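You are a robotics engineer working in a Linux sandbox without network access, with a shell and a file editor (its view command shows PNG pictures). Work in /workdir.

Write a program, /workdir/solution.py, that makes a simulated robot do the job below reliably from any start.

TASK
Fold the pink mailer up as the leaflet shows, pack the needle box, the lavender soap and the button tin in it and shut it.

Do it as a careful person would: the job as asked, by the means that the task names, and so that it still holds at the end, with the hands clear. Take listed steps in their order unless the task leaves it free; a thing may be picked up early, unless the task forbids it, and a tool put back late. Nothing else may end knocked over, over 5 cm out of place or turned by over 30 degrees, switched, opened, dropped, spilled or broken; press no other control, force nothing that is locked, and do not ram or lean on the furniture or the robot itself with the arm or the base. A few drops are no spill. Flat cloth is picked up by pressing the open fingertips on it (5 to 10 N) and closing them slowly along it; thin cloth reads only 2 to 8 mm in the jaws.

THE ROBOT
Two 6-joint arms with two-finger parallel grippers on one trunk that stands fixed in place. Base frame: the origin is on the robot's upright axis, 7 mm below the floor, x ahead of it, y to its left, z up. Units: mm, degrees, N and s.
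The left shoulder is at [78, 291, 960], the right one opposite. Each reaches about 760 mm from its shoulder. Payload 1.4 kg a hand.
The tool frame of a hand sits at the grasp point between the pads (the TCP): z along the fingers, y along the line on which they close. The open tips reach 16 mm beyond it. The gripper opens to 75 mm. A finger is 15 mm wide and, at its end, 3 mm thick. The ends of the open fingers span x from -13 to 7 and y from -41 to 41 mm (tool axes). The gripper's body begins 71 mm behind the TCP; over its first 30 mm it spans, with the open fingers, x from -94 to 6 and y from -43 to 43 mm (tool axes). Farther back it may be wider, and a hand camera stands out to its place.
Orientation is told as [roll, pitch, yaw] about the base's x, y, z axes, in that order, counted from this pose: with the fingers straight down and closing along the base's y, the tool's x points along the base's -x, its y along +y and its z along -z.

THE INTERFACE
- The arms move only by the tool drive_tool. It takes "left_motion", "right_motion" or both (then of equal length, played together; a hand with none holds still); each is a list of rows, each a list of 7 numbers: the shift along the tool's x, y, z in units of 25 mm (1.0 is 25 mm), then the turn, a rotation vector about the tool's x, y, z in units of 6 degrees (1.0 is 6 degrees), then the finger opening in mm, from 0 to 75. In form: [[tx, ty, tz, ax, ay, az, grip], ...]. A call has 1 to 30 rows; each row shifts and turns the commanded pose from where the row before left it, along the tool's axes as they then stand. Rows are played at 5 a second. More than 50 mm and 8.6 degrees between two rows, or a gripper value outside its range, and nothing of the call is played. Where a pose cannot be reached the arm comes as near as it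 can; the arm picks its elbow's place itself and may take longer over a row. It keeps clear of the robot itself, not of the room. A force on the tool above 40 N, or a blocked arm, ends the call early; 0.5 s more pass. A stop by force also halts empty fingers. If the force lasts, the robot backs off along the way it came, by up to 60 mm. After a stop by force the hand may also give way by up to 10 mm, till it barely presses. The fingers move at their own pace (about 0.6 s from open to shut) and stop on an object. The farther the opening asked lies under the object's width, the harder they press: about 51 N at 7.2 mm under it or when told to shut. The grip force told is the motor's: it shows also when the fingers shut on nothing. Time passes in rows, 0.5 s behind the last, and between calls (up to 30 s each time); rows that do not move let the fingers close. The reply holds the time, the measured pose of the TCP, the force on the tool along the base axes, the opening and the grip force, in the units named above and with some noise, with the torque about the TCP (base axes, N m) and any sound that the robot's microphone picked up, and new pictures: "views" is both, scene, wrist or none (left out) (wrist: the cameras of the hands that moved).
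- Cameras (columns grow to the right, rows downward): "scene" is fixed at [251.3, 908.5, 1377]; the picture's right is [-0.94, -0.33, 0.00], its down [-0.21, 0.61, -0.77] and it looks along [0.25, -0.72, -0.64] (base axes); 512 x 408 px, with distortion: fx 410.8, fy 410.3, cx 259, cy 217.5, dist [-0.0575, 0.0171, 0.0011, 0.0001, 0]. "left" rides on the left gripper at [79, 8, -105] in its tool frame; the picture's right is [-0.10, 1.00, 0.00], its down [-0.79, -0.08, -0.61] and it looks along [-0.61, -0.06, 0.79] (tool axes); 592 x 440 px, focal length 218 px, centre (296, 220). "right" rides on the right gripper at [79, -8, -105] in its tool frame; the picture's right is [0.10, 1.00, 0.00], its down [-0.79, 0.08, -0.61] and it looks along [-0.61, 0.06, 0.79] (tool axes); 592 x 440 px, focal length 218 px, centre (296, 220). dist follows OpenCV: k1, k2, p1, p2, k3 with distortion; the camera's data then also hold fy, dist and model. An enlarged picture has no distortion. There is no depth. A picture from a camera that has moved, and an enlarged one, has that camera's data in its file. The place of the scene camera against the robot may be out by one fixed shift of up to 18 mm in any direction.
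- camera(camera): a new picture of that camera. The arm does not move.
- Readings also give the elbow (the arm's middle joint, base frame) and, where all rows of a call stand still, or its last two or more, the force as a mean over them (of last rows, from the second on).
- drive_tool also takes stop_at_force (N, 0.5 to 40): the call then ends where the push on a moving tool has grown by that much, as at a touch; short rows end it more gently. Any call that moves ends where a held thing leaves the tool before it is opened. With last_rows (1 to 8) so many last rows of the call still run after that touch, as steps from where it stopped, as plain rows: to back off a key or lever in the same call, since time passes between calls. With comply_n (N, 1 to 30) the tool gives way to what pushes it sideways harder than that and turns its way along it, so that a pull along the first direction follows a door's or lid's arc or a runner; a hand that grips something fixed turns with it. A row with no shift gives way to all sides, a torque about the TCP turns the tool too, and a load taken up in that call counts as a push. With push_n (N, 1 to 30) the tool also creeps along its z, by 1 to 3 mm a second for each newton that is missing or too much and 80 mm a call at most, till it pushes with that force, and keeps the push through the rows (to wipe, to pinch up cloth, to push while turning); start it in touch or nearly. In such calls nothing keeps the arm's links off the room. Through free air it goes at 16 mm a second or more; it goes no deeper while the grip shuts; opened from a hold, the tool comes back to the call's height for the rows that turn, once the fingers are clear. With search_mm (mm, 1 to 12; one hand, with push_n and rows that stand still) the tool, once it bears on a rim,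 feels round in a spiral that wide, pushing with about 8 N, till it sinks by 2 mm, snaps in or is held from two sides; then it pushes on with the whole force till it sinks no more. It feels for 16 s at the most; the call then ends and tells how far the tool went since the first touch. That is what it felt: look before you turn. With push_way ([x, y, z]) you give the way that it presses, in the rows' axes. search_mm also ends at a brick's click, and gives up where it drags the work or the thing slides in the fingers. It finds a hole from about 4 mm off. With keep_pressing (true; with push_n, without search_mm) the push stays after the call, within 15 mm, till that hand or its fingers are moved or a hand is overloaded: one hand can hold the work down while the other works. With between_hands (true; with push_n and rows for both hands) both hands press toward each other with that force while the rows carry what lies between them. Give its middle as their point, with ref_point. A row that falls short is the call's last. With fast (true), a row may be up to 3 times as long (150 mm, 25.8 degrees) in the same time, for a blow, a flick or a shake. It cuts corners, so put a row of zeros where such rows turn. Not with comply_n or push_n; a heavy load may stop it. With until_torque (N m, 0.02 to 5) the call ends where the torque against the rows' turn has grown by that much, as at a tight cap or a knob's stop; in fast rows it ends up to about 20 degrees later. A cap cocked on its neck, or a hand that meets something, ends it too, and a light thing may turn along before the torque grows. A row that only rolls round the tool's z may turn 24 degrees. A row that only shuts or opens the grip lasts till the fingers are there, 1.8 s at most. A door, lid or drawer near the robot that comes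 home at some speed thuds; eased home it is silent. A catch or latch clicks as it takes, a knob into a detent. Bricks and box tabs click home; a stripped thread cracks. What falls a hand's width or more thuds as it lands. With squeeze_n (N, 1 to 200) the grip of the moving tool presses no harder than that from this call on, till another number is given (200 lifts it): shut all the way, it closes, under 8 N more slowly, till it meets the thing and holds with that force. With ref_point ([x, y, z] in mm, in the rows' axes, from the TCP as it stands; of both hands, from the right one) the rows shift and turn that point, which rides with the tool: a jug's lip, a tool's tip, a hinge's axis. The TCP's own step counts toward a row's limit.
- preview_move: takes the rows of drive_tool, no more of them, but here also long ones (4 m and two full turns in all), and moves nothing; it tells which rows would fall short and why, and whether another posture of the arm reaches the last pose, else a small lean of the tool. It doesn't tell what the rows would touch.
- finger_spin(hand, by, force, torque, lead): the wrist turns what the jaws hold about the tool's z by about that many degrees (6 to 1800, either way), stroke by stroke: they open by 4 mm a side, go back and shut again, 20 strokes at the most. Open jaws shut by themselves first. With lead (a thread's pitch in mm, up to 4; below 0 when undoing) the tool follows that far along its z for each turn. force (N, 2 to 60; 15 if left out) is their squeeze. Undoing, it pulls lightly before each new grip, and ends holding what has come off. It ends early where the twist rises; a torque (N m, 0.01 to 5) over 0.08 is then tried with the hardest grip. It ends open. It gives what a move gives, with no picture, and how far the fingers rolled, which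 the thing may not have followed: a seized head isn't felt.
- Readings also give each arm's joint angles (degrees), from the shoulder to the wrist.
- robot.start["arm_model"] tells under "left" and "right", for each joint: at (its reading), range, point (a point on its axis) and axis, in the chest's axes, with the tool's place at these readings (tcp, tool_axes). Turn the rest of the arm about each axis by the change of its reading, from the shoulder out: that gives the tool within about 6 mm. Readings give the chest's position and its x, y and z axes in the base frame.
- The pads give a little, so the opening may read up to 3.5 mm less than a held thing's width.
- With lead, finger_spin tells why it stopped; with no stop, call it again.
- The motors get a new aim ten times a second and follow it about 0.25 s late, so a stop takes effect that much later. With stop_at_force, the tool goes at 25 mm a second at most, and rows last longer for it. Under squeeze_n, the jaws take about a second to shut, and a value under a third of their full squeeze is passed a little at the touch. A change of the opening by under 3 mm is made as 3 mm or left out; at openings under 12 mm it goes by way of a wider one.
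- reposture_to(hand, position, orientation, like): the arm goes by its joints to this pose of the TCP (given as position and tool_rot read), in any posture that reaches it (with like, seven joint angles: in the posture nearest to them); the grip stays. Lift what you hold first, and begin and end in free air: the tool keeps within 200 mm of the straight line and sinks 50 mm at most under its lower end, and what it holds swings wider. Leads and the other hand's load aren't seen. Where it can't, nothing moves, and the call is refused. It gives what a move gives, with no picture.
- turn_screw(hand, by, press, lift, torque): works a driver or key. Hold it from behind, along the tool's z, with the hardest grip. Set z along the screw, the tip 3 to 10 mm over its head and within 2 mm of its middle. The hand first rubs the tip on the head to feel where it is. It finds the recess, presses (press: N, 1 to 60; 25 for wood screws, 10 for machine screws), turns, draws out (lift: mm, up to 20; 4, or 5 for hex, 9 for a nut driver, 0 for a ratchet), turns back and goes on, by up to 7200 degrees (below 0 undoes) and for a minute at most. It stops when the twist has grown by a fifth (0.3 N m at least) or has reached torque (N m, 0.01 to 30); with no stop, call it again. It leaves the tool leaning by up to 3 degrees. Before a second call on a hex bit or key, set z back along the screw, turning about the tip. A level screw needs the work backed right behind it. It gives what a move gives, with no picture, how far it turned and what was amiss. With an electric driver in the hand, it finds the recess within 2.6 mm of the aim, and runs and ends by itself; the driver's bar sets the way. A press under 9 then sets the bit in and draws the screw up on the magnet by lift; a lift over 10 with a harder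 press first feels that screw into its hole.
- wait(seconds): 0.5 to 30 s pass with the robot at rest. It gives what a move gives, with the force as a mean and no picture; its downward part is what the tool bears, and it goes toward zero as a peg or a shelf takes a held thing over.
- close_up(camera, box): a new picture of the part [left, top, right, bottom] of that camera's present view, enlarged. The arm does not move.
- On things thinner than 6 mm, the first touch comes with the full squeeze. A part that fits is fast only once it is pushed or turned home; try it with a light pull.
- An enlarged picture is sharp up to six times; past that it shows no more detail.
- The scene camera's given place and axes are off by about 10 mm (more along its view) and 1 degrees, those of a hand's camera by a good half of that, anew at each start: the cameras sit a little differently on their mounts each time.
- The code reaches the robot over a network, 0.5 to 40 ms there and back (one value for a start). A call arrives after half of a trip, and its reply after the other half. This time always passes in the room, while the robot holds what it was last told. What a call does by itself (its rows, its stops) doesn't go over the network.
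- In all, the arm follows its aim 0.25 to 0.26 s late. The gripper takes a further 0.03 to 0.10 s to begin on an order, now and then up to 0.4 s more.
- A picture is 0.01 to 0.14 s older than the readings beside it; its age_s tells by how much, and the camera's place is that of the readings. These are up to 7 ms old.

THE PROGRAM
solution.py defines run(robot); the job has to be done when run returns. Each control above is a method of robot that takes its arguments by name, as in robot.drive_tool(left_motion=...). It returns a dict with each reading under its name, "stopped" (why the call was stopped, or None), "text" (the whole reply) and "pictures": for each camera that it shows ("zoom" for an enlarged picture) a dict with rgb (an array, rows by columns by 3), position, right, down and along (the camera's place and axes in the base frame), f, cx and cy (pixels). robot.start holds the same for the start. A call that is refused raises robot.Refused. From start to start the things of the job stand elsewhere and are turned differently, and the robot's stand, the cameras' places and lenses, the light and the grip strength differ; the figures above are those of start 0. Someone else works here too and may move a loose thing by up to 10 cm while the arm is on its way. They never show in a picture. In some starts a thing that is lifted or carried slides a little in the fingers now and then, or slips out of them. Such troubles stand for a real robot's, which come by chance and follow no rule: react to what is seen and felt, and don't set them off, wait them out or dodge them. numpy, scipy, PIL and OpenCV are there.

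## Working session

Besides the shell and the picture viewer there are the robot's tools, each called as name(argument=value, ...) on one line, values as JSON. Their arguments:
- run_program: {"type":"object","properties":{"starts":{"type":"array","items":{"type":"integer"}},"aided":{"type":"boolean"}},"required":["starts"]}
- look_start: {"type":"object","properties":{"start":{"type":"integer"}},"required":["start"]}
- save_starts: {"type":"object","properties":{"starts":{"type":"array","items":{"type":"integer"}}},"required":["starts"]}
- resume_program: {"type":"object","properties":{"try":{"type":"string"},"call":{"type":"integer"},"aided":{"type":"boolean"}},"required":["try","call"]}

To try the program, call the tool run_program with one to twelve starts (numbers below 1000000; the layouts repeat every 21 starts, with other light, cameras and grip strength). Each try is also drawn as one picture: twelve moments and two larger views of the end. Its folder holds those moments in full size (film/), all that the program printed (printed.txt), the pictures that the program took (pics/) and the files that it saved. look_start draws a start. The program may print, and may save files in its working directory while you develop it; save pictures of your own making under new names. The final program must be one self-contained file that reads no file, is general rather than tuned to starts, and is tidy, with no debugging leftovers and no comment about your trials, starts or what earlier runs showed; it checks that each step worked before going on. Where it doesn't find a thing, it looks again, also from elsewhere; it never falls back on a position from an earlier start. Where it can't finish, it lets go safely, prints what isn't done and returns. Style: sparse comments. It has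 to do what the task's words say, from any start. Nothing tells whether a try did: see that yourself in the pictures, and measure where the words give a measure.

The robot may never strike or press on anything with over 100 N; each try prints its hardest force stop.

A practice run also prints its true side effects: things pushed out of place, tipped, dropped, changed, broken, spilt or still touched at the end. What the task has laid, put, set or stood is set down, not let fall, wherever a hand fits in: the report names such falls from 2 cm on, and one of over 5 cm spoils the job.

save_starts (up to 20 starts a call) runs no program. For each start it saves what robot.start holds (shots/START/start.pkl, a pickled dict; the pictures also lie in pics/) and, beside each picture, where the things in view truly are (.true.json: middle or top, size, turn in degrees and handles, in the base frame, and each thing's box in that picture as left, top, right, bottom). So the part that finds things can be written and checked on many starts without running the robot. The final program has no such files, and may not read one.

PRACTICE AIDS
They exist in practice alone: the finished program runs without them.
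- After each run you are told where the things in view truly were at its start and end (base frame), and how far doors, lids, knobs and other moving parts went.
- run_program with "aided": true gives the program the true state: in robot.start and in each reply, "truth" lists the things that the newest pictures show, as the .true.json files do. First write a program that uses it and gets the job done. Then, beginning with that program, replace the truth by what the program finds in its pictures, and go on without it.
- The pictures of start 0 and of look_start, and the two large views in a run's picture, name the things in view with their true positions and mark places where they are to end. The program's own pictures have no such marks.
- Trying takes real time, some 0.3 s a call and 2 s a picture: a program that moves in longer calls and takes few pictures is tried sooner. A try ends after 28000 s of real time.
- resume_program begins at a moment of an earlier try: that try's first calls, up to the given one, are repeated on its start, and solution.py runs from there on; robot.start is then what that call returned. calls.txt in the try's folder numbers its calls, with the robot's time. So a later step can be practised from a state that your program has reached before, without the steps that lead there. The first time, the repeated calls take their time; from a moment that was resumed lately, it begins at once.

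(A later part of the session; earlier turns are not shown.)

```bash
cd /workdir && python3 - <<'E'
import sys;sys.path.insert(0,'exp')
from ed import *
sub('src/45_plan.py',"for leeway in 0, 7:","for leeway in 0, 7, 12:")
sub('src/45_plan.py',"lengths if growth < 2 else","lengths if growth < 3 else")
sub('src/45_plan.py',"60 if growth < 2 else 6","60 if growth < 3 else 12")
sub('src/45_plan.py',"""                parents, grown = self.sprouts(nodes, ends) if growth else sidesteps(side, nodes[0])
""","""                parents, grown = (lifts(nodes) if growth % 4 == 1 else self.sprouts(nodes, ends) if growth % 4
                                  else sidesteps(side, nodes, self.chance.integers(len(nodes))))
""")
between('src/45_plan.py',"def sidesteps(side, q):","def span(a, b):",'''def sidesteps(side, nodes, parent):
    """Postures with the hand drawn back, raised or shifted from a node without being turned."""
    tip, axes, _ = chain(side, nodes[parent])
    shifts = [0 * Z, -50 * axes[:, 2], -100 * axes[:, 2], 45 * Z, 100 * Z,
              *[90 * heading(angle) + 20 * Z for angle in range(90, 271, 45)]]
    postures, slack = solve(side, tip + np.array(shifts), np.tile(axes, (len(shifts), 1, 1)))
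    postures = postures[slack >= min(slack[0], 5)]
    return np.full(len(postures), parent), postures


def lifts(nodes):
    """Postures with the whole arm raised at the shoulder from the latest nodes."""
    parents = np.arange(len(nodes))[-10:]
    return parents, np.maximum(nodes[parents] - [0, 22, 0, 0, 0, 0], JOINT_LOW + 6)


''')
E
./build.sh exp/full.py; sed -i '/^arm=H.rig.left/,$d' /tmp/t3.py; time OMP_NUM_THREADS=1 python3 /tmp/t3.py 2>&1 | tail -4 | cut -c1-250; grep -h "TROUBLE" runs/116_start*/log.txt | sed 's/.*TROUBLE//' | cut -c1-150 | sort | uniq -c; ./lg.sh 116 10 'pack needle' | cut -c1-330; ./lg.sh 116 20 'pack needle' | cut -c1-330
```

```text
   best pose [425  35 -70] 15 1
   shift [425.  35. -70.] 7 left
plan 15 left 
      3  a hand finds no free way
      3  row 1 (row 1: the arm can't take that pose from this posture; short by 0.0 mm and 3.0 degrees)
      1  row 10 (row 10: the arm would meet the other arm; short by 4.0 mm and 1.0 degrees)
      1  row 10 (row 10: the arm would meet the other arm; short by 6.0 mm and 1.0 degrees)
      1  row 11 (row 11: the arm would meet the other arm; short by 12.0 mm and 2.0 degrees)
      1  row 13 (row 13: the arm would meet the other arm; short by 15.0 mm and 4.0 degrees)
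      1  row 8 (row 8: the arm would meet the other arm; short by 15.0 mm and 4.0 degrees)
      1  row 9 (row 9: the arm would meet the other arm; short by 16.0 mm and 3.0 degrees)
      1  row 9 (row 9: the arm would meet the other arm; short by 6.0 mm and 1.0 degrees)
      4  the hand does not reach the lavender soap
      4  the hands do not reach
      1  the needle box is not in the fingers
      2  the needle box is not seen in the mailer
      1  the right hand does not reach [ 642. -148.  739.]
      1  the right hand does not reach [561.  35. 742.]
--- runs/116_start10
>> pack needle box plan 4 r off [2 7 -2] -2 held [-1 1 -2] above [6 -2 -3] slip [-2 3 -4] drift [-3 2 0] put [-56 5 10] 4 0 TROUBLE the needle box is not seen in the mailer|== 583 [413, 22] y-88 
>> pack needle box == 593 
>> pack lavender soap plan 4 r off [7 8 -3] -1 held [3 5 -4] above [9 2 -5] slip [2 -2 -4] drift [0 0 0] put [53 -2 10] 0 0 == 629 
>> pack button tin B None 11 29|plan 17 r off [4 1 1] 30 held [7 5 -5] above [3 1 -1] slip [-0 0 -3] drift [-4 -3 0] put [3 -2 10] -21 0 == 662 [412, 22] y-88 
>> fold_tuck B [440 110 -105] 15 3|S [440 110 -105] 1 l|== 674 [421, 111] y-105 |plan 12 r == 695 lid=-21 tuck=58 t-=93
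>> start_wing 1 plan 11 r == 715 [424, 110] y-104 i-=87 w+=51
>> fold_wing 1 plan 14 r == 731 [425, 113] y-104 lid=-23 t-=91 w+=97
>> start_wing -1 B [440 -25 -75] 14 1|S [440 -25 -75] 16 r|== 741 [424, -25] y-75 |plan 13 l == 761 [425, -25] y-75 w-=50 ~ w-=40(50)
>> fold_wing -1 plan 21 l == 778 [426, -25] y-75 w-=96 t+=91 i+=88
>> raise_lid plan 37 l plan 10 l == 793 lid=1 t+=93 i+=86
>> tuck_in plan 38 l |== 828 ~ tuck=93(98)|plan 1 r |== 841 ~ tuck=93(98)
>> press_lid plan 1 r == 853 w+=99
>> press_lid plan 1 r == 865 w+=101
>> press_lid plan 1 r == 875 w+=103 ~ w+=98(103)
>> press_lid B None -5 29|plan 1 r == 886 w+=105 ~ tuck=88(97) w-=114(96) w+=98(105)|WRONG|Stopped: press_lid keeps failing Not done: shutting the mailer|DONE|
--- runs/116_start20
>> pack needle box plan 4 r off [1 2 1] -1 held [-0 3 0] ## STOP 477 stopped in row 6 (right hand): the held thing l the tool|TROUBLE the needle box is not in the fingers|== 486 
>> pack needle box plan 4 r off [1 2 1] -1 held [1 3 -0] above [2 0 -4] slip [-2 5 -4] drift [-0 1 0] put [-52 1 10] 3 0 == 521 [402, 22] y-85 
>> pack lavender soap plan 4 r off [4 7 -3] 0 held [7 5 -7] above [8 1 -6] slip [1 -5 -2] drift [-2 -1 0] put [52 -2 10] -1 0 == 558 
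>> pack button tin B None 15 29|plan 21 r off [-3 0 2] -90 held [4 -1 -4] above [-0 2 -5] slip [-2 -0 1] drift [-2 -1 0] put [2 -1 10] -32 0 == 593 [400, 22] y-85 
>> fold_tuck B [425 170 -105] 18 9|S [425 170 -105] 1 l|== 603 [429, 168] y-105 |B [455 110 -90] 16 13|S [455 110 -90] 1 l|== 613 [458, 108] y-90 |plan 16 r == 633 [459, 108] y-90 lid=-21 tuck=58
>> start_wing 1 plan 15 r == 654 [460, 105] y-90 i-=87 w+=50
>> fold_wing 1 plan 21 r == 669 [460, 101] y-90 lid=-24 w+=97
>> start_wing -1 B [425 -25 -70] 13 1|S [425 -25 -70] 15 l|== 679 [431, -24] y-69 |plan 13 l == 698 [431, -26] y-68 w-=50 t+=91 i+=88
>> fold_wing -1 B [470 -25 -70] 20 9|S [470 -25 -70] 1 r|== 711 [471, -23] y-70 |plan 19 l == 729 [472, -25] y-70 w-=97
>> raise_lid B [395 125 -75] 30 10|S [395 125 -75] 5 l|== 742 [396, 123] y-75 |plan 30 l plan 11 l == 759 lid=-1 i-=88
>> tuck_in plan 30 l |## STOP 774 stopped in row 3 (left hand): the held thing l the tool|== 795 |plan 0 l |== 808 
>> press_lid plan 0 l == 818 w-=100 ~ tuck=88(97)
>> press_lid plan 0 l == 828 w-=101
>> press_lid plan 0 l == 838 w-=103 ~ tuck=89(97)
>> press_lid B None -6 29|plan 0 l == 848 lid=82 w-=106 ~ tuck=89(96) w-=99(106)|Stopped: press_lid keeps failing Not done: shutting the mailer|DONE|
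real	0m7.808s
user	0m7.720s
sys	0m0.092s
```

```bash
cd /workdir; sed -n 1,62p src/30_model.py; grep -n "def things_to_pack" -A8 src/30_model.py; python3 - <<'E'
import json
d=json.load(open('/workdir/shots/0/pics/000_scene.true.json'))
L=d if isinstance(d,list) else d.get('things',d)
print([t for t in L if 'right lid wing' in t['name'] or 'inside' in t['name']])
E
```

```text
# ---------------------------------------------------------------- the mailer's shape

CARD = 2.8
HALF_LENGTH, HALF_DEPTH, HEIGHT = 98.4, 56.5, 73.0


def both_halves(half):
    return half + [(-u, v) for u, v in reversed(half)]


def cut_blank():
    """The panels of the flat blank, parents first: name -> (parent, point on the crease, its axis, outline)."""
    ear = [(95, 60), (144.5, 60), (148.4, 64), (148.4, 111.7), (123.3, 125.8), (95, 127.5)]
    wing = [(87, 132.7), (98.8, 134.3), (109, 138), (118, 143.2), (130.5, 153.3), (142, 165.4),
            (152.3, 179.5), (152.3, 210.7), (87, 234)]
    panels = {
        'floor': (None, (0, 0), X, both_halves([(98.4, -56.5), (98.4, 56.5)])),
        'front': ('floor', (0, -56.5), -X, both_halves([(4, -119), (9.7, -124), (11.3, -129.3),
                                                        (95, -129.3), (95, -56.5)])),
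        'back': ('floor', (0, 56.5), X, both_halves([(95, 56.5), (95, 129.8)])),
        'lid': ('back', (0, 129.8), X, both_halves([(87, 129.8), (87, 239.4)])),
        'tuck': ('lid', (0, 239.4), X, both_halves([(83.3, 239.4), (83.3, 285), (82, 293), (76.5, 301.3),
                                                    (69.5, 305.9), (61, 307.5)])),
    }
    for s in (-1, 1):
        for name, parent, crease, outline in (
                ('front ear', 'front', 95, [(u, -v) for u, v in reversed(ear)]),
                ('back ear', 'back', 95, ear),
                ('wing', 'lid', 87, wing),
                ('outer', 'floor', 98.4, [(98.4, -58), (171.4, -58), (171.4, 58), (98.4, 58)]),
                ('top', ('outer', s), 171.4, [(171.4, -54), (178.2, -54), (178.2, 54), (171.4, 54)]),
                ('inner', ('top', s), 178.2, [(178.2, -53.7), (251, -50.8), (251, -41), (254.3, -39),
                                              (254.3, -21), (251, -19), (251, 19), (254.3, 21),
                                              (254.3, 39), (251, 41), (251, 50.8), (178.2, 53.7)])):
            panels[name, s] = (parent, (s * crease, 0), -s * Y, [(s * u, v) for u, v in outline[::s]])
    return {name: (parent, vec(*pivot, 0), axis, np.array(outline, float))
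            for name, (parent, pivot, axis, outline) in panels.items()}


PANELS = cut_blank()
NAMES = list(PANELS)
CREASES = NAMES[1:]


def side_panels(side):
    return [(name, side) for name in ('outer', 'top', 'inner', 'front ear', 'back ear')]


def edge_samples(spacing=5.0):
    """Points along the panels' outlines: panel number, place and outward way in the flat blank."""
    samples = []
    for number, (_, _, _, outline) in enumerate(PANELS.values()):
        for a, b in zip(outline, np.roll(outline, -1, 0)):
            count = int(np.linalg.norm(b - a) / spacing)
            along = unit(b - a)
            samples += [(number, *(a + (b - a) * (i + 0.5) / count), 0, along[1], -along[0], 0)
                        for i in range(count)]
    samples = np.array(samples)
    return samples[:, 0].astype(int), samples[:, 1:4], samples[:, 4:]


def panel_chart():
209:def things_to_pack():
210-    def green(pink, warm, bright):
211-        return (pink < -0.32) & (warm > -0.15) & (bright > 3.1)
212-
213-    def purple(pink, warm, bright):
214-        return (pink > 0.3) & (pink - 1.5 * warm > 0.32) & (bright > 3.5)
215-
216-    def blue(pink, warm, bright):
217-        return (warm < -0.16) & (pink > -0.25) & (pink < 0.15 - 0.4 * warm) & (bright - warm > 3.7)
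[{'name': 'pink mailer inside', 'top': [425.0, 276.0, 750.0], 'size': [152.0, 86.0], 'yaw': -23.0}]
```

```bash
cd /workdir && grep -h -B2 -A2 "w[+-]=1[5-8][0-9]" runs/0[6-9]*/log.txt runs/0[6-9]*/printed.txt | grep -v "^>>" | cut -c1-150 | tail -32
```

```text
488 . r 79,83,133 e 4,3,-0 F 5,-2,2 w52.4 [411, 65, 732] y-103 lid=-37 w+=101 i+=87
490 . r 57,88,128 e 4,2,-1 F 6,-3,2 w40.6 lid=-40 w+=132
492 . r 53,92,125 e 4,2,-1 F 4,1,4 w6.5 [410, 65, 732] y-103 lid=-36 w+=172
494 . r 52,85,129 e 3,-0,-1 F -1,3,-4 w39.5 lid=-40 w+=138
496 . r 123,80,136 e 0,1,2 F -2,3,-5 w53.6 w+=89
--
529 . l -76,84,134 e -1,2,2 F -3,-1,-1 w52.4 w-=103
531 . l -53,88,130 e -0,1,2 F -2,-3,4 w40.6 [412, 28, 733] y-71 lid=-40 w-=131
533 . l -51,97,125 e -2,5,1 F -3,-3,2 w6.8 [411, 28, 734] y-71 t1 lid=-38 w-=172
535 . l -50,87,127 e -1,-0,-1 F -0,2,-4 w39.8 [411, 28, 732] y-71 lid=-40 w-=137
537 . l -122,80,132 e 1,-1,-1 F 0,3,-4 w53.8 w-=96
```

```bash
cd /workdir && python3 - <<'E'
import sys;sys.path.insert(0,'exp')
from ed import *
sub('src/55_strokes.py',"point(-38, 3, 0, 175, rows=12)","point(-38, 11, 11, 163, rows=12)")
sub('src/70_job.py',"self.guide(arm, path[1:], squeeze_n=15)","self.guide(arm, path[1:], squeeze_n=30)")
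E
./build.sh exp/full.py; ./lg.sh 116 | grep "hand does not reach \[\|can't take\|would meet\|^---" | grep -v "pack lav" | cut -c1-330; cat exp/lays.py; sed -n 75,125p src/42_table.py
```

```text
--- runs/116_start0
--- runs/116_start1
--- runs/116_start10
 calibrate 0.68 0.81|bias [13.1 3.1 0.4] 0.5 [475.1 74.1 737.4] y-96.5 things [-1.8 -1.5 -0.8] 1 [-2.6 -1 -0.1] 2 [-1.2 -1.3 5.4] -25|B [455 -25 -20] 11 2|S [525 55 -73] 21 r|== 44 [510, 70] y-78 |S [484 4 -43] 23 l|== 55 [463, -5] y-46 |S [478 -17 -40] 2 l|== 66 [462, -22] y-40 |S [492 -1 -30] 25 r|TROUBLE the r hand does not r
>> fold_ear back 1 B [455 5 -55] 11 8|S [470 35 -65] 1 l|== 317 [456, 39] y-64 front=82|plan 13 r TROUBLE row 1 (row 1: the arm can't take that pose from this posture; short by 0.0 mm and 3.0 degrees)|== 339 [455, 37] y-66 be+=82
--- runs/116_start11
>> fold_ear back 1 B [350 125 -60] 12 14|S [350 125 -60] 1 l|== 256 [339, 132] y-59 front=86|plan 13 r TROUBLE row 1 (row 1: the arm can't take that pose from this posture; short by 0.0 mm and 3.0 degrees)|== 278 [339, 129] y-60 be+=81
--- runs/116_start12
--- runs/116_start14
--- runs/116_start16
>> start_wing -1 B [410 5 -70] 18 1|S [410 5 -70] 1 l|TROUBLE row 11 (row 11: the arm would meet the other arm; short by 12.0 mm and 2.0 degrees)|== 637 [412, 11] y-70 
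--- runs/116_start20
 calibrate 0.53 0.88|bias [-2.1 -1.3 2.5] 0.2 [460.9 55.7 740.5] y-95.8 things [-3.1 -1.4 2.3] 1 [-3.2 -2 2.8] 1 [-0.5 -0.3 1.3] -58|B [395 80 -30] 11 1|S [409 26 -62] 23 l|== 42 [404, 17] y-65 |S [389 84 -48] 23 r|TROUBLE the r hand does not reach [561 35 742]|== 51 [371, 73] y-54 |B [395 80 -30] 11 1|S [409 83 -33] 26 r|== 60 
--- runs/116_start3
--- runs/116_start6
--- runs/116_start7
--- runs/116_start9
>> fold_ear front -1 plan 11 l TROUBLE row 1 (row 1: the arm can't take that pose from this posture; short by 0.0 mm and 3.0 degrees)|== 278 fe-=82
>> start_wing -1 B [425 -25 -70] 12 1|S [425 -25 -70] 1 l|TROUBLE row 10 (row 10: the arm would meet the other arm; short by 4.0 mm and 1.0 degrees)|TROUBLE row 10 (row 10: the arm would meet the other arm; short by 6.0 mm and 1.0 degrees)|== 634 [421, -17] y-69 lid=-30
exec(open('/workdir/exp/feas.py').read())
def layout(n):
    f=Fake();f.start=pickle.load(open(f'/workdir/shots/{n}/start.pkl','rb'));rig=Rig(Spy(f));T=truth_of(n);P=f.start['pictures']
    V=[View(P['scene'],rig)]+[View(P[a.side],rig,a) for a in rig.arms];t=T['pink mailer'];m=Mailer([*t['centre'],(t['yaw']-90)%360-270,0]+[0]*16);th=things_to_pack();tb=Table(V,m,th)
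    k=next(x for x in th if x.name in T);i=th.index(k);by=T[k.name]['yaw']-(4,-5,0)[i];c=vec(*T[k.name]['centre'])-heading(by+90)*(0,95,-95)[i]
    for x,o,w in zip(th,(0,95,-95),(4,-5,0)): x.middle=c+heading(by+90)*o;x.yaw=by+w
    g=table_grid(c[2],4);tb.low=box_distance((g-c)@turn(Z*by),0,vec(65,145,9));tb.tall=4*ndimage.distance_transform_edt(~((tb.tall<=0)&(g[...,0]>650)&(g[...,0]+g[...,1]*.6>620)&(g[...,1]<560)&(tb.low>80)))
    for a in rig.arms: a.aim=a.command=chain(a.side,PARKED[a.side])[:2];a.q=PARKED[a.side]
    adopt(rig);return Job(rig,m,tb)
    votes = np.zeros((250, 400))
    for view in views:
        pixels = view.project(spots)
        seen = view.within(pixels)
        columns, rows = pixels[seen].round().astype(int).T
        votes[cells(spots[seen])] += thing.colour(*view.tones[rows, columns].T)
    return spots[ndimage.gaussian_filter(votes, 5)[cells(spots)].argmax()]


def outlines_of(thing, view, within):
    """How far each patch of a thing's colour near its last place reaches in each direction of a picture."""
    pink, warm, bright = np.moveaxis(view.tones, 2, 0)
    coloured, glare = thing.colour(pink, warm, bright), (pink - warm > -0.1) & (pink < 0.2) & (bright > 4.4)
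    outlines, core = [], coloured | thing.round & (bright - warm > 5.5)
    for mask in coloured, ndimage.binary_propagation(core, mask=ndimage.binary_closing(coloured | glare)):
        mask = cv2.morphologyEx(mask.astype(np.uint8), cv2.MORPH_CLOSE, np.ones((5, 5)))
        for contour in cv2.findContours(mask, cv2.RETR_EXTERNAL, cv2.CHAIN_APPROX_SIMPLE)[0]:
            pixels = cv2.convexHull(contour)[:, 0]
            ground = view.ground(pixels, thing.middle[2])
            share = cv2.contourArea(ground[:, :2].astype(np.float32)) / thing.size[:2].prod()
            if 0.45 < share < 2.4 and np.linalg.norm(ground.mean(0) - thing.middle) < within and view.within(pixels).all():
                outlines.append((pixels @ COMPASS).max(0) + 1.6)
    return outlines


def locate(thing, views, within, lean=np.eye(3)):
    """Fit a thing's place to the pictures that show it whole and near its last place; returns whether any did."""
    def fit(*outlines):
        def errors(values):
            corners = values[:3] + thing.corners @ (lean @ turn(Z * values[3])).T
            return np.concatenate([(view.project(corners) @ COMPASS).max(0) - reach for view, reach in outlines])

        view, reach = outlines[0]
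        fits = [np.r_[view.ground(COMPASS @ reach / 12, thing.middle[2]), yaw] for yaw in range(0, 180, 15)]
        values = prior = min(fits, key=lambda each: abs(errors(each)).sum())
        for _ in range(4):
            values = improve(errors, values, prior, vec(30, 30, 4, 0 if thing.round else 30), 1.0)[0]
        return np.sqrt(np.mean(errors(values) ** 2)) / (1.2 + 1.5 * view.f[0] / np.linalg.norm(values[:3] - view.eye)), values

    best = []
    for view in views:
        misfits = [(fit((view, outline))[0], tuple(outline)) for outline in outlines_of(thing, view, within)]
        best += [(view, vec(*outline)) for misfit, outline in sorted(misfits)[:1] if misfit < 1]
    if best:
        values = fit(*best)[1]
        thing.middle, thing.yaw = values[:3], values[3]
    return bool(best)
```

```bash
cd /workdir && python3 - <<'E'
import sys;sys.path.insert(0,'exp')
from ed import *
sub('src/45_plan.py',"jostling(own, others) + self.caution)","jostling(own, others) + 1.5 * least + self.caution)")
sub('src/45_plan.py',"""        return np.maximum((np.maximum(BALL_ROOM, least) + BALL_RADIUS - gaps).max(-1), jostling""","""        return np.maximum((np.maximum(BALL_ROOM, least) + BALL_RADIUS - gaps).max(-1),
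                          jostling""")
between('src/70_job.py',"    def pick_up(self","    def carry(self",'''    def take_aim(self, arm, thing, over, grasp, *onward):
        """Look at a thing from close above; returns the path set right for it, if that path still does."""
        thing.middle, yaw = grasp['at'] + 5 * Z, thing.yaw
        self.snap(arm, 'over')  # DEBUG
        if not locate(thing, [self.rig.view(arm)], 30):
            raise Trouble(f'the {thing.name} is not where it was')
        print('  off', (thing.middle - grasp['at'] - 5 * Z).round(), round(thing.yaw - yaw), end=' ')  # DEBUG
        points = [dict(over, options=over['axes'][None], wish=lambda _: 0), dict(grasp, at=thing.middle - 5 * Z), *onward]
        return self.planner.stroke(arm, points)[1] if thing.round or abs(sin(thing.yaw - yaw)) < 0.15 else None

    def put_in(self, arm, thing, over, grasp, above, down):
        self.rig.move(arm, dict(at=(grasp['at'] + over['at'] * Z + grasp['at'] * [1, 1, 0]) / 2, axes=grasp['axes']), grasp)
        self.rig.settle(arm)
        self.rig.move(arm, dict(grip=0, rows=7), dict(over, grip=0), squeeze_n=20)
        self.snap(arm, 'held', thing)  # DEBUG
        self.carry(arm, thing, above)
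        self.set_down(arm, thing, above, down, above['axes'] @ grasp['axes'].T)

''')
sub('src/70_job.py',"""        if not self.mailer.contains(thing.middle):
            arm, path = self.prepare(recipe, vec(400, -20, -90), 17)
            grasp, above, down = self.pick_up(arm, thing, *path)
            self.carry(arm, thing, above)
            self.set_down(arm, thing, above, down, above['axes'] @ grasp['axes'].T)
        thing.packed = True
""","""        for _ in range(2):
            if not self.mailer.contains(thing.middle):
                arm, path = self.prepare(recipe, vec(400, -20, -90), 17)
                if path := self.take_aim(arm, thing, *path):
                    self.put_in(arm, thing, *path)
        thing.packed = self.mailer.contains(thing.middle)
""")
# the point half way down is planned too
sub('src/70_job.py',"""        points = [dict(over, options=over['axes'][None], wish=lambda _: 0), dict(grasp, at=thing.middle - 5 * Z), *onward]
""","""        points = [dict(over, options=over['axes'][None], wish=lambda _: 0), dict(grasp, at=thing.middle + 18 * Z),
                  dict(grasp, at=thing.middle - 5 * Z, steady=200), *onward]
""")
sub('src/70_job.py',"def put_in(self, arm, thing, over, grasp, above, down):\n        self.rig.move(arm, dict(at=(grasp['at'] + over['at'] * Z + grasp['at'] * [1, 1, 0]) / 2, axes=grasp['axes']), grasp)","def put_in(self, arm, thing, over, near, grasp, above, down):\n        self.rig.move(arm, near, grasp)")
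E
./build.sh exp/full.py; grep -n "def contains" -A4 src/30_model.py; cat > /tmp/t7.py <<'E'
exec(open('/workdir/exp/feas.py').read())
H=fake_job('116_start7/638');t=H.things[1];print(t.middle,t.yaw,H.mailer.pose,H.truth)
H.find=lambda t:0
r=recipe_of(H,'pack',t);m0=t.middle.copy()
for d in(-17,0,15,30):
    t.middle=m0+d*X
    for pose in (H.mailer.pose,(400,20,-90),(360,-90,-110)):
        S,_=r(H.mailer.moved(*pose));print(d,pose,[[round(min(H.planner.stroke(a,s)[0],99)) for s in S] for a in H.rig.arms],[round(min(H.planner.stroke(a,S[0][:2])[0],99)) for a in H.rig.arms])
E
OMP_NUM_THREADS=1 python3 /tmp/t7.py 2>&1 | tail -14 | cut -c1-250
```

```text
156:    def contains(self, point):
157-        return (abs(self.local(point)) < [HALF_LENGTH, HALF_DEPTH, HEIGHT]).all()
158-
159-    def placements(self):
160-        return placements(*self.state)
[651.3 -24.1 761.5] 123.03703916488732 [368.6 165.6 -80.1] (array([340., 157., 740.]), array([-10.7,   9.3,   0.4]), np.float64(1.9083247355934532))
-17 [368.6 165.6 -80.1] [[99, 33], [99, 99]] [17, 99]
-17 (400, 20, -90) [[99, 99], [99, 99]] [99, 99]
-17 (360, -90, -110) [[99, 22], [99, 99]] [5, 99]
0 [368.6 165.6 -80.1] [[99, 99], [99, 99]] [99, 99]
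0 (400, 20, -90) [[99, 99], [99, 99]] [99, 99]
0 (360, -90, -110) [[99, 30], [99, 99]] [6, 99]
15 [368.6 165.6 -80.1] [[99, 99], [99, 99]] [99, 99]
15 (400, 20, -90) [[99, 99], [99, 99]] [99, 99]
15 (360, -90, -110) [[99, 44], [99, 99]] [9, 99]
30 [368.6 165.6 -80.1] [[99, 99], [99, 99]] [99, 99]
30 (400, 20, -90) [[99, 99], [99, 99]] [99, 99]
30 (360, -90, -110) [[99, 99], [99, 99]] [99, 99]
```

```bash
cd /workdir && cat > /tmp/t8.py <<'E'
exec(open('/workdir/exp/sim.py').read())
import glob
for d in sorted(glob.glob('/workdir/runs/116_*')+glob.glob('/workdir/runs/104_*')):
    o=[]
    for f in sorted(glob.glob(d+'/look*.pkl')):
        k=pickle.load(open(f,'rb'));t,e=Mailer(k['true']),Mailer(k['est'])
        if t['lid']>70: o.append(f"{f[-8:-4]} {e['lid']:.0f}({t['lid']:.0f}) t{e['tuck']:.0f} b{e['back']:.0f} q{k['q']:.2f}")
    if o: print(d[-11:],*o,sep=' | ')
E
OMP_NUM_THREADS=1 python3 /tmp/t8.py; grep -n "^def fitted" -A75 src/40_vision.py | cut -d- -f2- | head -90
```

```text
104_start19 | 0829 83(80) t117 b89 q0.68 | 0842 83(80) t118 b89 q0.68 | 0852 83(80) t118 b89 q0.68 | 0862 83(80) t118 b89 q0.69 | 0872 93(91) t109 b89 q0.76
/104_start4 | 0756 93(91) t91 b89 q0.74 | 0769 92(91) t108 b89 q0.74
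/104_start5 | 0804 90(90) t86 b89 q0.69 | 0819 91(91) t88 b89 q0.70
/116_start0 | 0794 90(91) t110 b89 q0.68 | 0807 86(91) t121 b89 q0.61 | 0817 88(91) t93 b89 q0.66
/116_start1 | 0801 94(87) t104 b89 q0.65 | 0816 92(91) t102 b89 q0.70
116_start10 | 0828 82(80) t93 b89 q0.62 | 0841 82(80) t93 b89 q0.62 | 0853 82(81) t93 b89 q0.61 | 0865 82(81) t93 b89 q0.60 | 0875 83(81) t93 b89 q0.61 | 0886 83(82) t88 b89 q0.59
116_start11 | 0785 93(91) t88 b89 q0.76 | 0798 93(91) t88 b89 q0.77
116_start12 | 0720 93(91) t117 b89 q0.72 | 0733 92(91) t85 b89 q0.74
116_start16 | 0741 88(88) t87 b89 q0.64 | 0754 92(91) t116 b89 q0.71
116_start20 | 0795 83(81) t93 b89 q0.67 | 0808 83(81) t93 b89 q0.67 | 0818 84(81) t88 b89 q0.64 | 0828 84(82) t93 b89 q0.66 | 0838 85(82) t89 b89 q0.66 | 0848 86(82) t89 b89 q0.66
/116_start9 | 0724 83(80) t117 b89 q0.59 | 0740 83(80) t117 b89 q0.59 | 0753 83(80) t117 b89 q0.62 | 0766 93(91) t87 b89 q0.69
292:def fitted(views, mailer, spread):
    """The mailer fitted to the rims in some pictures, given how far each crease may be off."""
    size, slips = len(mailer.state), np.ones((len(views), 6))

    def errors(values):
        for i, slip in enumerate(values[size:].reshape(-1, 6)):
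            if (slip != slips[i]).any():
                slips[i] = slip
                views[i].place(slip)
        return np.concatenate([[], *[edge_errors(view, placements(*values[:size]), match) for view, match in zip(views, matches)]])

    values = prior = np.r_[mailer.state, np.zeros(slips.size)]
    spread, matches = np.r_[10, 10, 0, 5, 0, spread, ([1.3] * 3 + [0.3] * 3) * len(views)], []
    errors(values)
    for reach in 14, 9, 6, 4, 3:
        matches = [match_edges(view, Mailer(values[:size]), reach) for view in views]
        values = improve(errors, values, prior, spread, max(reach / 5, 0.8))[0]
    return Mailer(values[:size])


def follow(views, shapes, worked):
    """Fit some likely states of the mailer to pictures, taken after work on some creases.

    Returns the best fit and the share of its rims that is found.
    """
    fits = []
    for shape in shapes:
        spread = {crease: 7 if crease in worked else 3 if abs(shape[crease]) > 4 else 0.7 for crease in CREASES}
        spread.update({('top', side): 1 for side in (-1, 1)} | dict.fromkeys(shape.latched(), 0))
        shape = slid(views, shape)
        for doubted in [], worked, CREASES:
            found, missed = rims(views, shape)
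            for crease in (crease for crease in doubted if spread[crease] and 'top' not in crease):
                if doubted is worked or missed[NAMES.index(crease)] > 2 + found[NAMES.index(crease)] / 2:
                    shape = swung(views, shape, crease, 30 if crease in worked else 80)
            shape = fitted(views, shape, list(spread.values()))
        shape = shape.folded(shape.latched())
        fits.append((agreement(views, shape) - 200 * bool(fits), shape, *map(sum, rims(views, shape))))
    _, shape, found, missed = max(fits, key=lambda fit: fit[0])
    return shape, found / (found + missed + 10)
```

```bash
cd /workdir && python3 - <<'E'
import sys;sys.path.insert(0,'exp')
from ed import *
sub('src/30_model.py','''        """The angles of the creases that the rolled sides hold fast."""
        return {crease: 89 if crease in ('front', 'back') else 90
                for side in (-1, 1) if self.rolled(side) for crease in ('front', 'back', *side_panels(side))}
''','''        """The angles of the creases that the rolled sides and the front wall hold fast."""
        fast = {crease: 89 if crease in ('front', 'back') else 90
                for side in (-1, 1) if self.rolled(side) for crease in ('front', 'back', *side_panels(side))}
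        return fast | ({'tuck': 178 - self['lid']} if self['lid'] > 77 else {})
''')
sub('src/70_job.py',"dict(push=-10 * Z, rows=8)","dict(push=-(11 + 4 * self.failures) * Z, rows=8)")
E
./build.sh exp/full.py; time OMP_NUM_THREADS=1 timeout 570 python3 exp/walk.py 0 3 7 10 14 15 18 20
```

```text
0 1331s cpu 70 shifts 8
3 1375s cpu 78 shifts 10
10 1385s cpu 56 shifts 9
7 1504s cpu 66 shifts 12 packl=52
15 1341s cpu 60 shifts 7
18 1382s cpu 88 shifts 11
14 1731s cpu 160 shifts 24 fold_earb1=30
20 1190s cpu 45 shifts 5
real	5m29.462s
user	10m14.920s
sys	0m0.530s
```

```bash
cd /workdir && cat /tmp/walk14.txt | tr '\n' '|' | sed 's/|>>/\n>>/g; s/  */ /g; s/\. / /g; s/\.\]/]/g; s/\[ /[/g; s/best pose/B/g; s/shift/S/g; s/ left/ l/g; s/ right/ r/g' | cut -c1-1800; echo; grep -A8 "packl" /tmp/walk7.txt | cut -c1-200; time OMP_NUM_THREADS=1 timeout 560 python3 exp/walk.py 1 2 4 5 6 8 9 11 12 13 16 17 19
```

```text
 B [365 230 -20] 17 2| S [312 287 -50] 19 l|plan 21 l >> start_lid|plan 21 l >> start_front|plan 4 l >> fold_front| B [395 215 -20] 5 1| S [361 292 -25] 25 l|plan 6 r >> stand_lid| B [395 185 -20] 13 1| S [395 185 -20] 1 l|plan 13 l >> fold_back| B [395 260 -115] 11 1| S [395 335 -65] 1 l| S [395 335 -100] 1 l| S [380 290 -115] 1 l|plan 10 r >> fold_earf1| B [380 200 -125] 25 11| S [380 200 -125] 1 l|plan 25 r >> fold_earf1| B [320 125 -105] 11 1| S [320 140 -105] 1 l| S [320 125 -105] 1 l|plan 11 r >> fold_earb1| B [335 320 -65] 30 20| S [320 320 -90] 1 l| S [320 335 -75] 1 l| S [335 320 -65] 1 l|plan 30 r >> fold_earb1|plan 20 l >> fold_earf-|plan 17 l >> fold_earb-| B [350 200 -110] 20 2| S [350 335 -95] 1 l| S [350 200 -110] 1 l|plan 18 l >> start_side1| B [395 260 -115] 16 4| S [380 245 -115] 1 l| S [395 260 -115] 1 l|plan 16 r >> raise_side1| B [410 290 -70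] 21 6| S [380 290 -105] 1 l| S [410 290 -70] 1 l|plan 21 r >> roll_side1| B [410 185 -90] 14 1| S [410 185 -90] 1 l|plan 14 r >> start_side-|plan 19 l >> raise_side-|plan 13 l >> roll_side-|plan 24 l >> packn|plan 4 r off [0 0 0] 0 slip [0 0 0] drift [0 0 0] >> packl| B [410 200 -60] 27 14| S [410 200 -60] 1 l| B [365 185 -60] 17 23| S [365 185 -60] 1 l|plan 17 r off [0 0 0] 0 slip [0 0 0] drift [0 0 0] >> packb|plan 17 l off [0 0 0] 0 slip [0 0 0] drift [0 0 0] >> fold_tuck| B [455 170 -95] 15 2| S [440 185 -90] 1 l|plan 19 r >> start_wing1|plan 12 r >> fold_wing1|plan 4 r >> start_wing-| B [455 170 -40] 14 14| S [455 185 -45] 1 l|plan 14 l >> fold_wing-| B [425 185 -55] 22 4| S [425 185 -55] 1 l|plan 20 l >> raise_lid|plan 35 l plan 16 l >> tuck_in|plan 35 l plan 0 l 

plan 13 right   off [0. 0. 0.] 0 slip [0. 0. 0.] drift [0. 0. 0.] >> packl
   best pose [ 350  -40 -105] 52 29
   shift [ 350.  -40. -105.] 1 left
   best pose None 46 29
plan 52 left   off [0. 0. 0.] 0 slip [0. 0. 0.] drift [0. 0. 0.] >> packb
   best pose [395  35 -90] 23 3
   shift [ 380.   35. -100.] 1 left
   shift [395.  35. -90.] 1 left
   best pose [380  20 -75] 17 5
1 1356s cpu 65 shifts 9
4 1275s cpu 59 shifts 5
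5 1306s cpu 69 shifts 8
2 2602s cpu 219 shifts 61 stand_lid=35 FOLD_BACK:NO FOLD_EARF1:NO FOLD_EARB1:NO FOLD_EARF-:NO FOLD_EARB-:NO START_SIDE1:NO
8 1261s cpu 50 shifts 5
6 1403s cpu 77 shifts 11
9 1235s cpu 35 shifts 4
11 1245s cpu 57 shifts 4
12 1248s cpu 36 shifts 4
13 1281s cpu 40 shifts 6
16 1271s cpu 77 shifts 9
17 1295s cpu 62 shifts 6 fold_back=31
19 1321s cpu 56 shifts 9
real	7m52.924s
user	14m51.648s
sys	0m1.225s
```

```bash
cd /workdir && cat > wk.sh <<'E'
cat /tmp/walk$1.txt | tr '\n' '|' | sed 's/|>>/\n>>/g; s/  */ /g; s/\. / /g; s/\.\]/]/g; s/\[ /[/g; s/best pose/B/g; s/shift/S/g; s/ left/ l/g; s/ right/ r/g' | cut -c1-${2:-900}; echo
E
chmod +x wk.sh; ./wk.sh 2 | head -3; cat > exp/laymap.py <<'E'
exec(open('/workdir/exp/lays.py').read())
ims=[]
for n in sys.argv[1:]:
    H=layout(int(n)) if n.isdigit() else fake_job(n);T=H.table;g=table_grid(T.height,4)
    im=np.dstack([np.where(T.low<=0,255,np.where(T.inland(g)>0,70,0))]*3).astype(np.uint8);im[T.tall<=0]=(255,128,0);im[H.mailer.distance(g)<3]=(180,130,255);im[::25,:]//=2;im[:,12::25]//=2;im[:,187]=(0,0,255)
    for t,c in zip(T.things,((0,160,0),(200,0,160),(255,0,0))): im[t.distance(g+17*Z)<1]=c
    im=im[::-1,::-1][20:230,30:330].copy();cv2.putText(im,n,(5,200),0,.5,(0,255,0),1);ims.append(im)
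while len(ims)%5: ims.append(ims[0]*0)
cv2.imwrite('/workdir/v/a.png',np.vstack([np.hstack(ims[i:i+5]) for i in range(0,len(ims),5)]))
E
ls runs/104_start2/*.state | head -20 | xargs -n1 basename | tr '\n' ' '; OMP_NUM_THREADS=1 python3 exp/laymap.py $(seq 0 19)
```

```text
 B [320 200 -45] 15 1| S [344 235 -51] 4 l|plan 20 l >> start_lid|plan 20 l >> start_front|plan 3 l >> fold_front|plan 8 r >> stand_lid| B [350 230 5] 35 15| S [335 275 -45] 1 l| S [320 275 -25] 1 l| S [335 260 5] 1 l| S [350 230 5] 1 l| B None 29 29|plan 35 l >> fold_back| B [380 95 -110] 14 1| S [365 290 -10] 1 l| S [365 290 -10] 1 l| S [365 290 -10] 1 l| S [365 290 -10] 1 l| S [365 290 -10] 1 l| S [365 290 -10] 1 l| S [365 290 -10] 1 l| S [365 290 -10] 1 l|plan 60 None B [395 65 -110] 19 1| S [395 65 -110] 1 l|plan 19 r >> fold_earf1| B [395 20 -85] 11 1| S [365 290 -10] 1 l| S [365 290 -10] 1 l| S [365 290 -10] 1 l| S [365 290 -10] 1 l| S [365 290 -10] 1 l| S [365 290 -10] 1 l| S [365 290 -10] 1 l| S [365 290 -10] 1 l|plan 60 None plan 11 r >> fold_earb1| B [395 20 -85] 14 1| S [365 290 -10] 1 l| S [365 290 -10] 1 l| S [365 290 -10] 1 l| S [365 290 -10] 1 l| S [365 290 -10] 1 l| S [3

108.state 126.state 150.state 168.state 34.state 44.state 95.state 
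```

View /workdir/v/a.png

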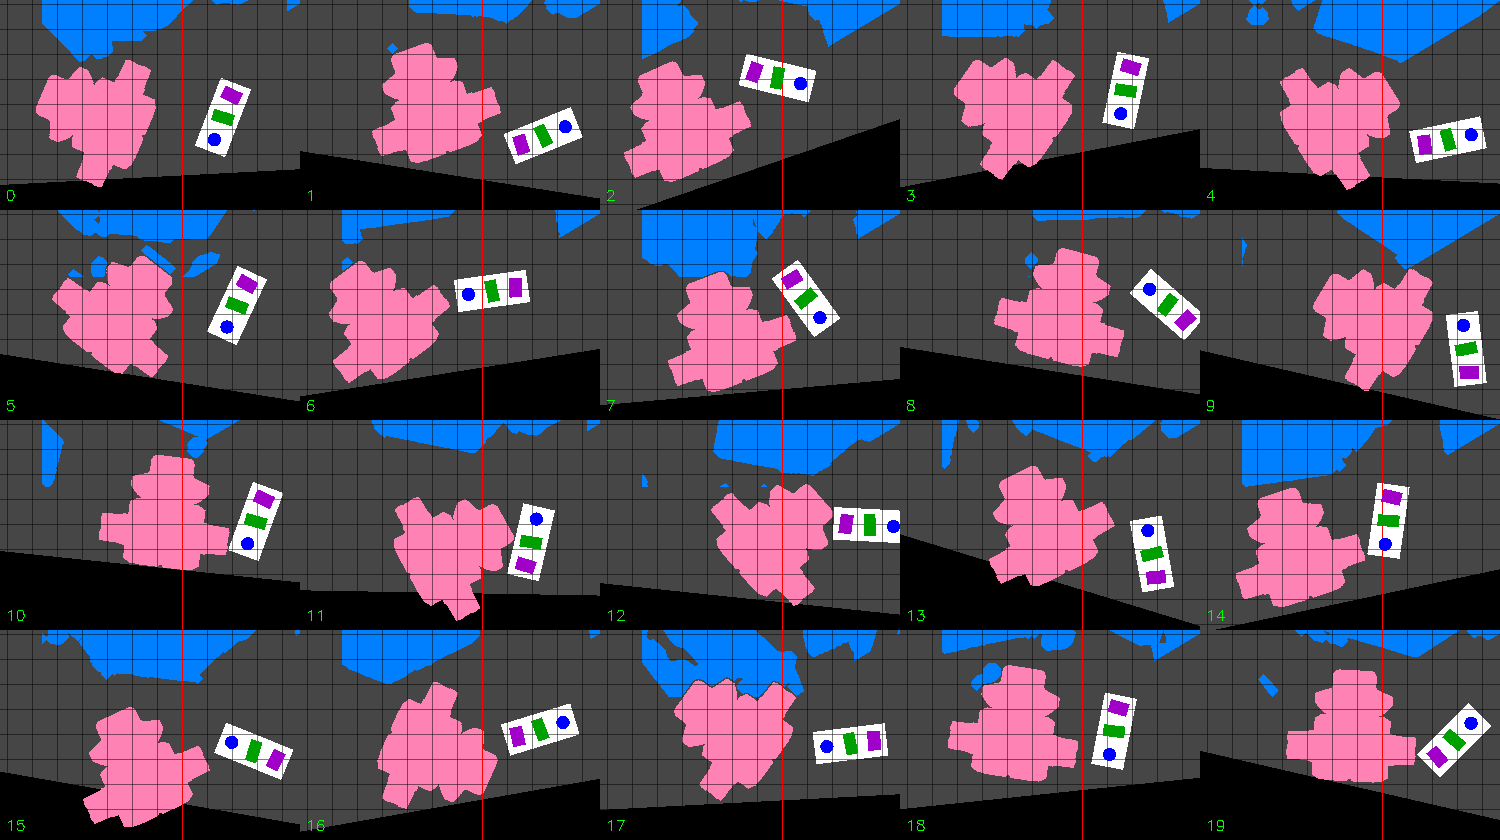

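```bash
cd /workdir && python3 - <<'E'
import sys;sys.path.insert(0,'exp')
from ed import *
sub('src/60_work.py',"""        lengths = (apart(POSES, start) + rest + beyond(-POSES[..., 0], -min(goal[0], 375), 5)).ravel()
""","""        first = apart(POSES, start)
        idle = rest > rest.flat[first.argmin()] - 30
        lengths = (first + rest + 500 * idle + beyond(-POSES[..., 0], -min(goal[0], 365), 8)).ravel()
""")
E
./build.sh exp/full.py; time OMP_NUM_THREADS=1 timeout 560 python3 exp/walk.py 2 14; ./wk.sh 2 | head -4
cat > /tmp/t7.py <<'E'
exec(open('/workdir/exp/lays.py').read())
H=layout(7);t=H.table.things[1];print(t.middle,t.yaw);H.mailer=H.mailer.folded(TRAY).moved(350,-40,-105);H.table.things[0].packed=True
H.find=lambda t:0
r=recipe_of(H,'pack',t);S,_=r(H.mailer)
why(H,S);explain(H,S[1],H.rig.left)
for p in (350,-85,-110),(335,-40,-100),(380,330,-90),(380,250,-60),(400,250,-30),(330,200,-45),(330,0,-90):
    S,_=r(H.mailer.moved(*p));print(p,round(H.table.lack(H.mailer,vec(*p))),[[round(min(H.planner.stroke(H.rig.left,s[:k])[0],99)) for k in (2,4)] for s in S])
E
OMP_NUM_THREADS=1 python3 /tmp/t7.py 2>&1 | tail -24 | cut -c1-250
```

```text
2 1494s cpu 86 shifts 13 stand_lid=35
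14 1731s cpu 155 shifts 24 fold_earb1=30
 B [320 200 -45] 15 1| S [344 235 -51] 4 l|plan 20 l >> start_lid|plan 20 l >> start_front|plan 3 l >> fold_front|plan 8 r >> stand_lid| B [350 230 5] 35 15| S [320 260 -40] 1 l| S [320 260 -5] 1 l| S [350 230 5] 1 l| B None 29 29|plan 35 l >> fold_back| B [380 95 -110] 14 1| S [335 275 -5] 1 l| S [320 290 -40] 1 l| S [380 95 -110] 1 l|plan 14 r >> fold_earf1| B [395 20 -85] 11 1| S [395 20 -85] 1 l|plan 11 r >> fold_earb1|plan 14 r >> fold_earf-|plan 10 l >> fold_earb-|plan 15 l >> start_side1|plan 9 r >> raise_side1|plan 6 r >> roll_side1|plan 14 r >> start_side-|plan 9 l >> raise_side-|plan 13 l >> roll_side-|plan 15 l >> packn| B [380 170 -75] 6 29| S [380 170 -75] 1 l|plan 6 l off [0 0 0] 0 slip [0 0 0] drift [0 0 0] >> packl| B [395 -25 -90] 4 1| S [395 -25 -90] 1 l|plan 4 l off [0 0 0] 0 slip [0 0 0] drift [0 0 0] >> packb| B [365 50 -90] 21 6| S [365 50 -90] 1 l| B None 15 29|pla

[640.9 -40.2 754. ] -59.0
   0 left [3, 8, 35, 46] [3, 4, 0, 1]
   0 right [99, 99, 99, 99] [99, 99, 0, 1]
   1 left [3, 8, 99, 99] [3, 4, 0, 1]
   1 right [99, 99, 99, 99] [99, 99, 0, 1]
   holds left []
   holds right []
left 999
(350, -85, -110) 1 [[6, 38], [6, 99]]
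(335, -40, -100) -15 [[8, 99], [8, 99]]
(380, 330, -90) -86 [[6, 29], [6, 99]]
(380, 250, -60) -83 [[6, 29], [6, 99]]
(400, 250, -30) -64 [[6, 29], [6, 99]]
(330, 200, -45) -36 [[6, 29], [6, 99]]
(330, 0, -90) -19 [[99, 99], [99, 99]]
real	2m35.407s
user	3m59.701s
sys	0m0.339s
```

```bash
cd /workdir && python3 - <<'E'
import sys;sys.path.insert(0,'exp')
from ed import *
sub('src/70_job.py',"self.prepare(recipe, vec(400, -20, -90), 17)","self.prepare(recipe, [(400, -20, -90), (380, 250, -70)], 17)")
E
cat exp/full.py; sed -i "s/loud('tuck_in')/loud('tuck_in');loud('fold_wing');loud('start_side')/" exp/full.py; ./build.sh exp/full.py; OMP_NUM_THREADS=1 timeout 560 python3 exp/walk.py 7 9
```

```text
for n in 'roll_side','tuck_in': loud(n)
run=logged(run)
9 1235s cpu 36 shifts 4
7 1430s cpu 79 shifts 9 packl=29
```

```bash
cd /workdir && cat > exp/full.py <<'E'
for n in 'roll_side','tuck_in','fold_wing': loud(n)
run=logged(run)
E
./build.sh exp/full.py; tail -3 solution.py
```

```text
    Rig.take=take
for n in 'roll_side','tuck_in','fold_wing': loud(n)
run=logged(run)
```

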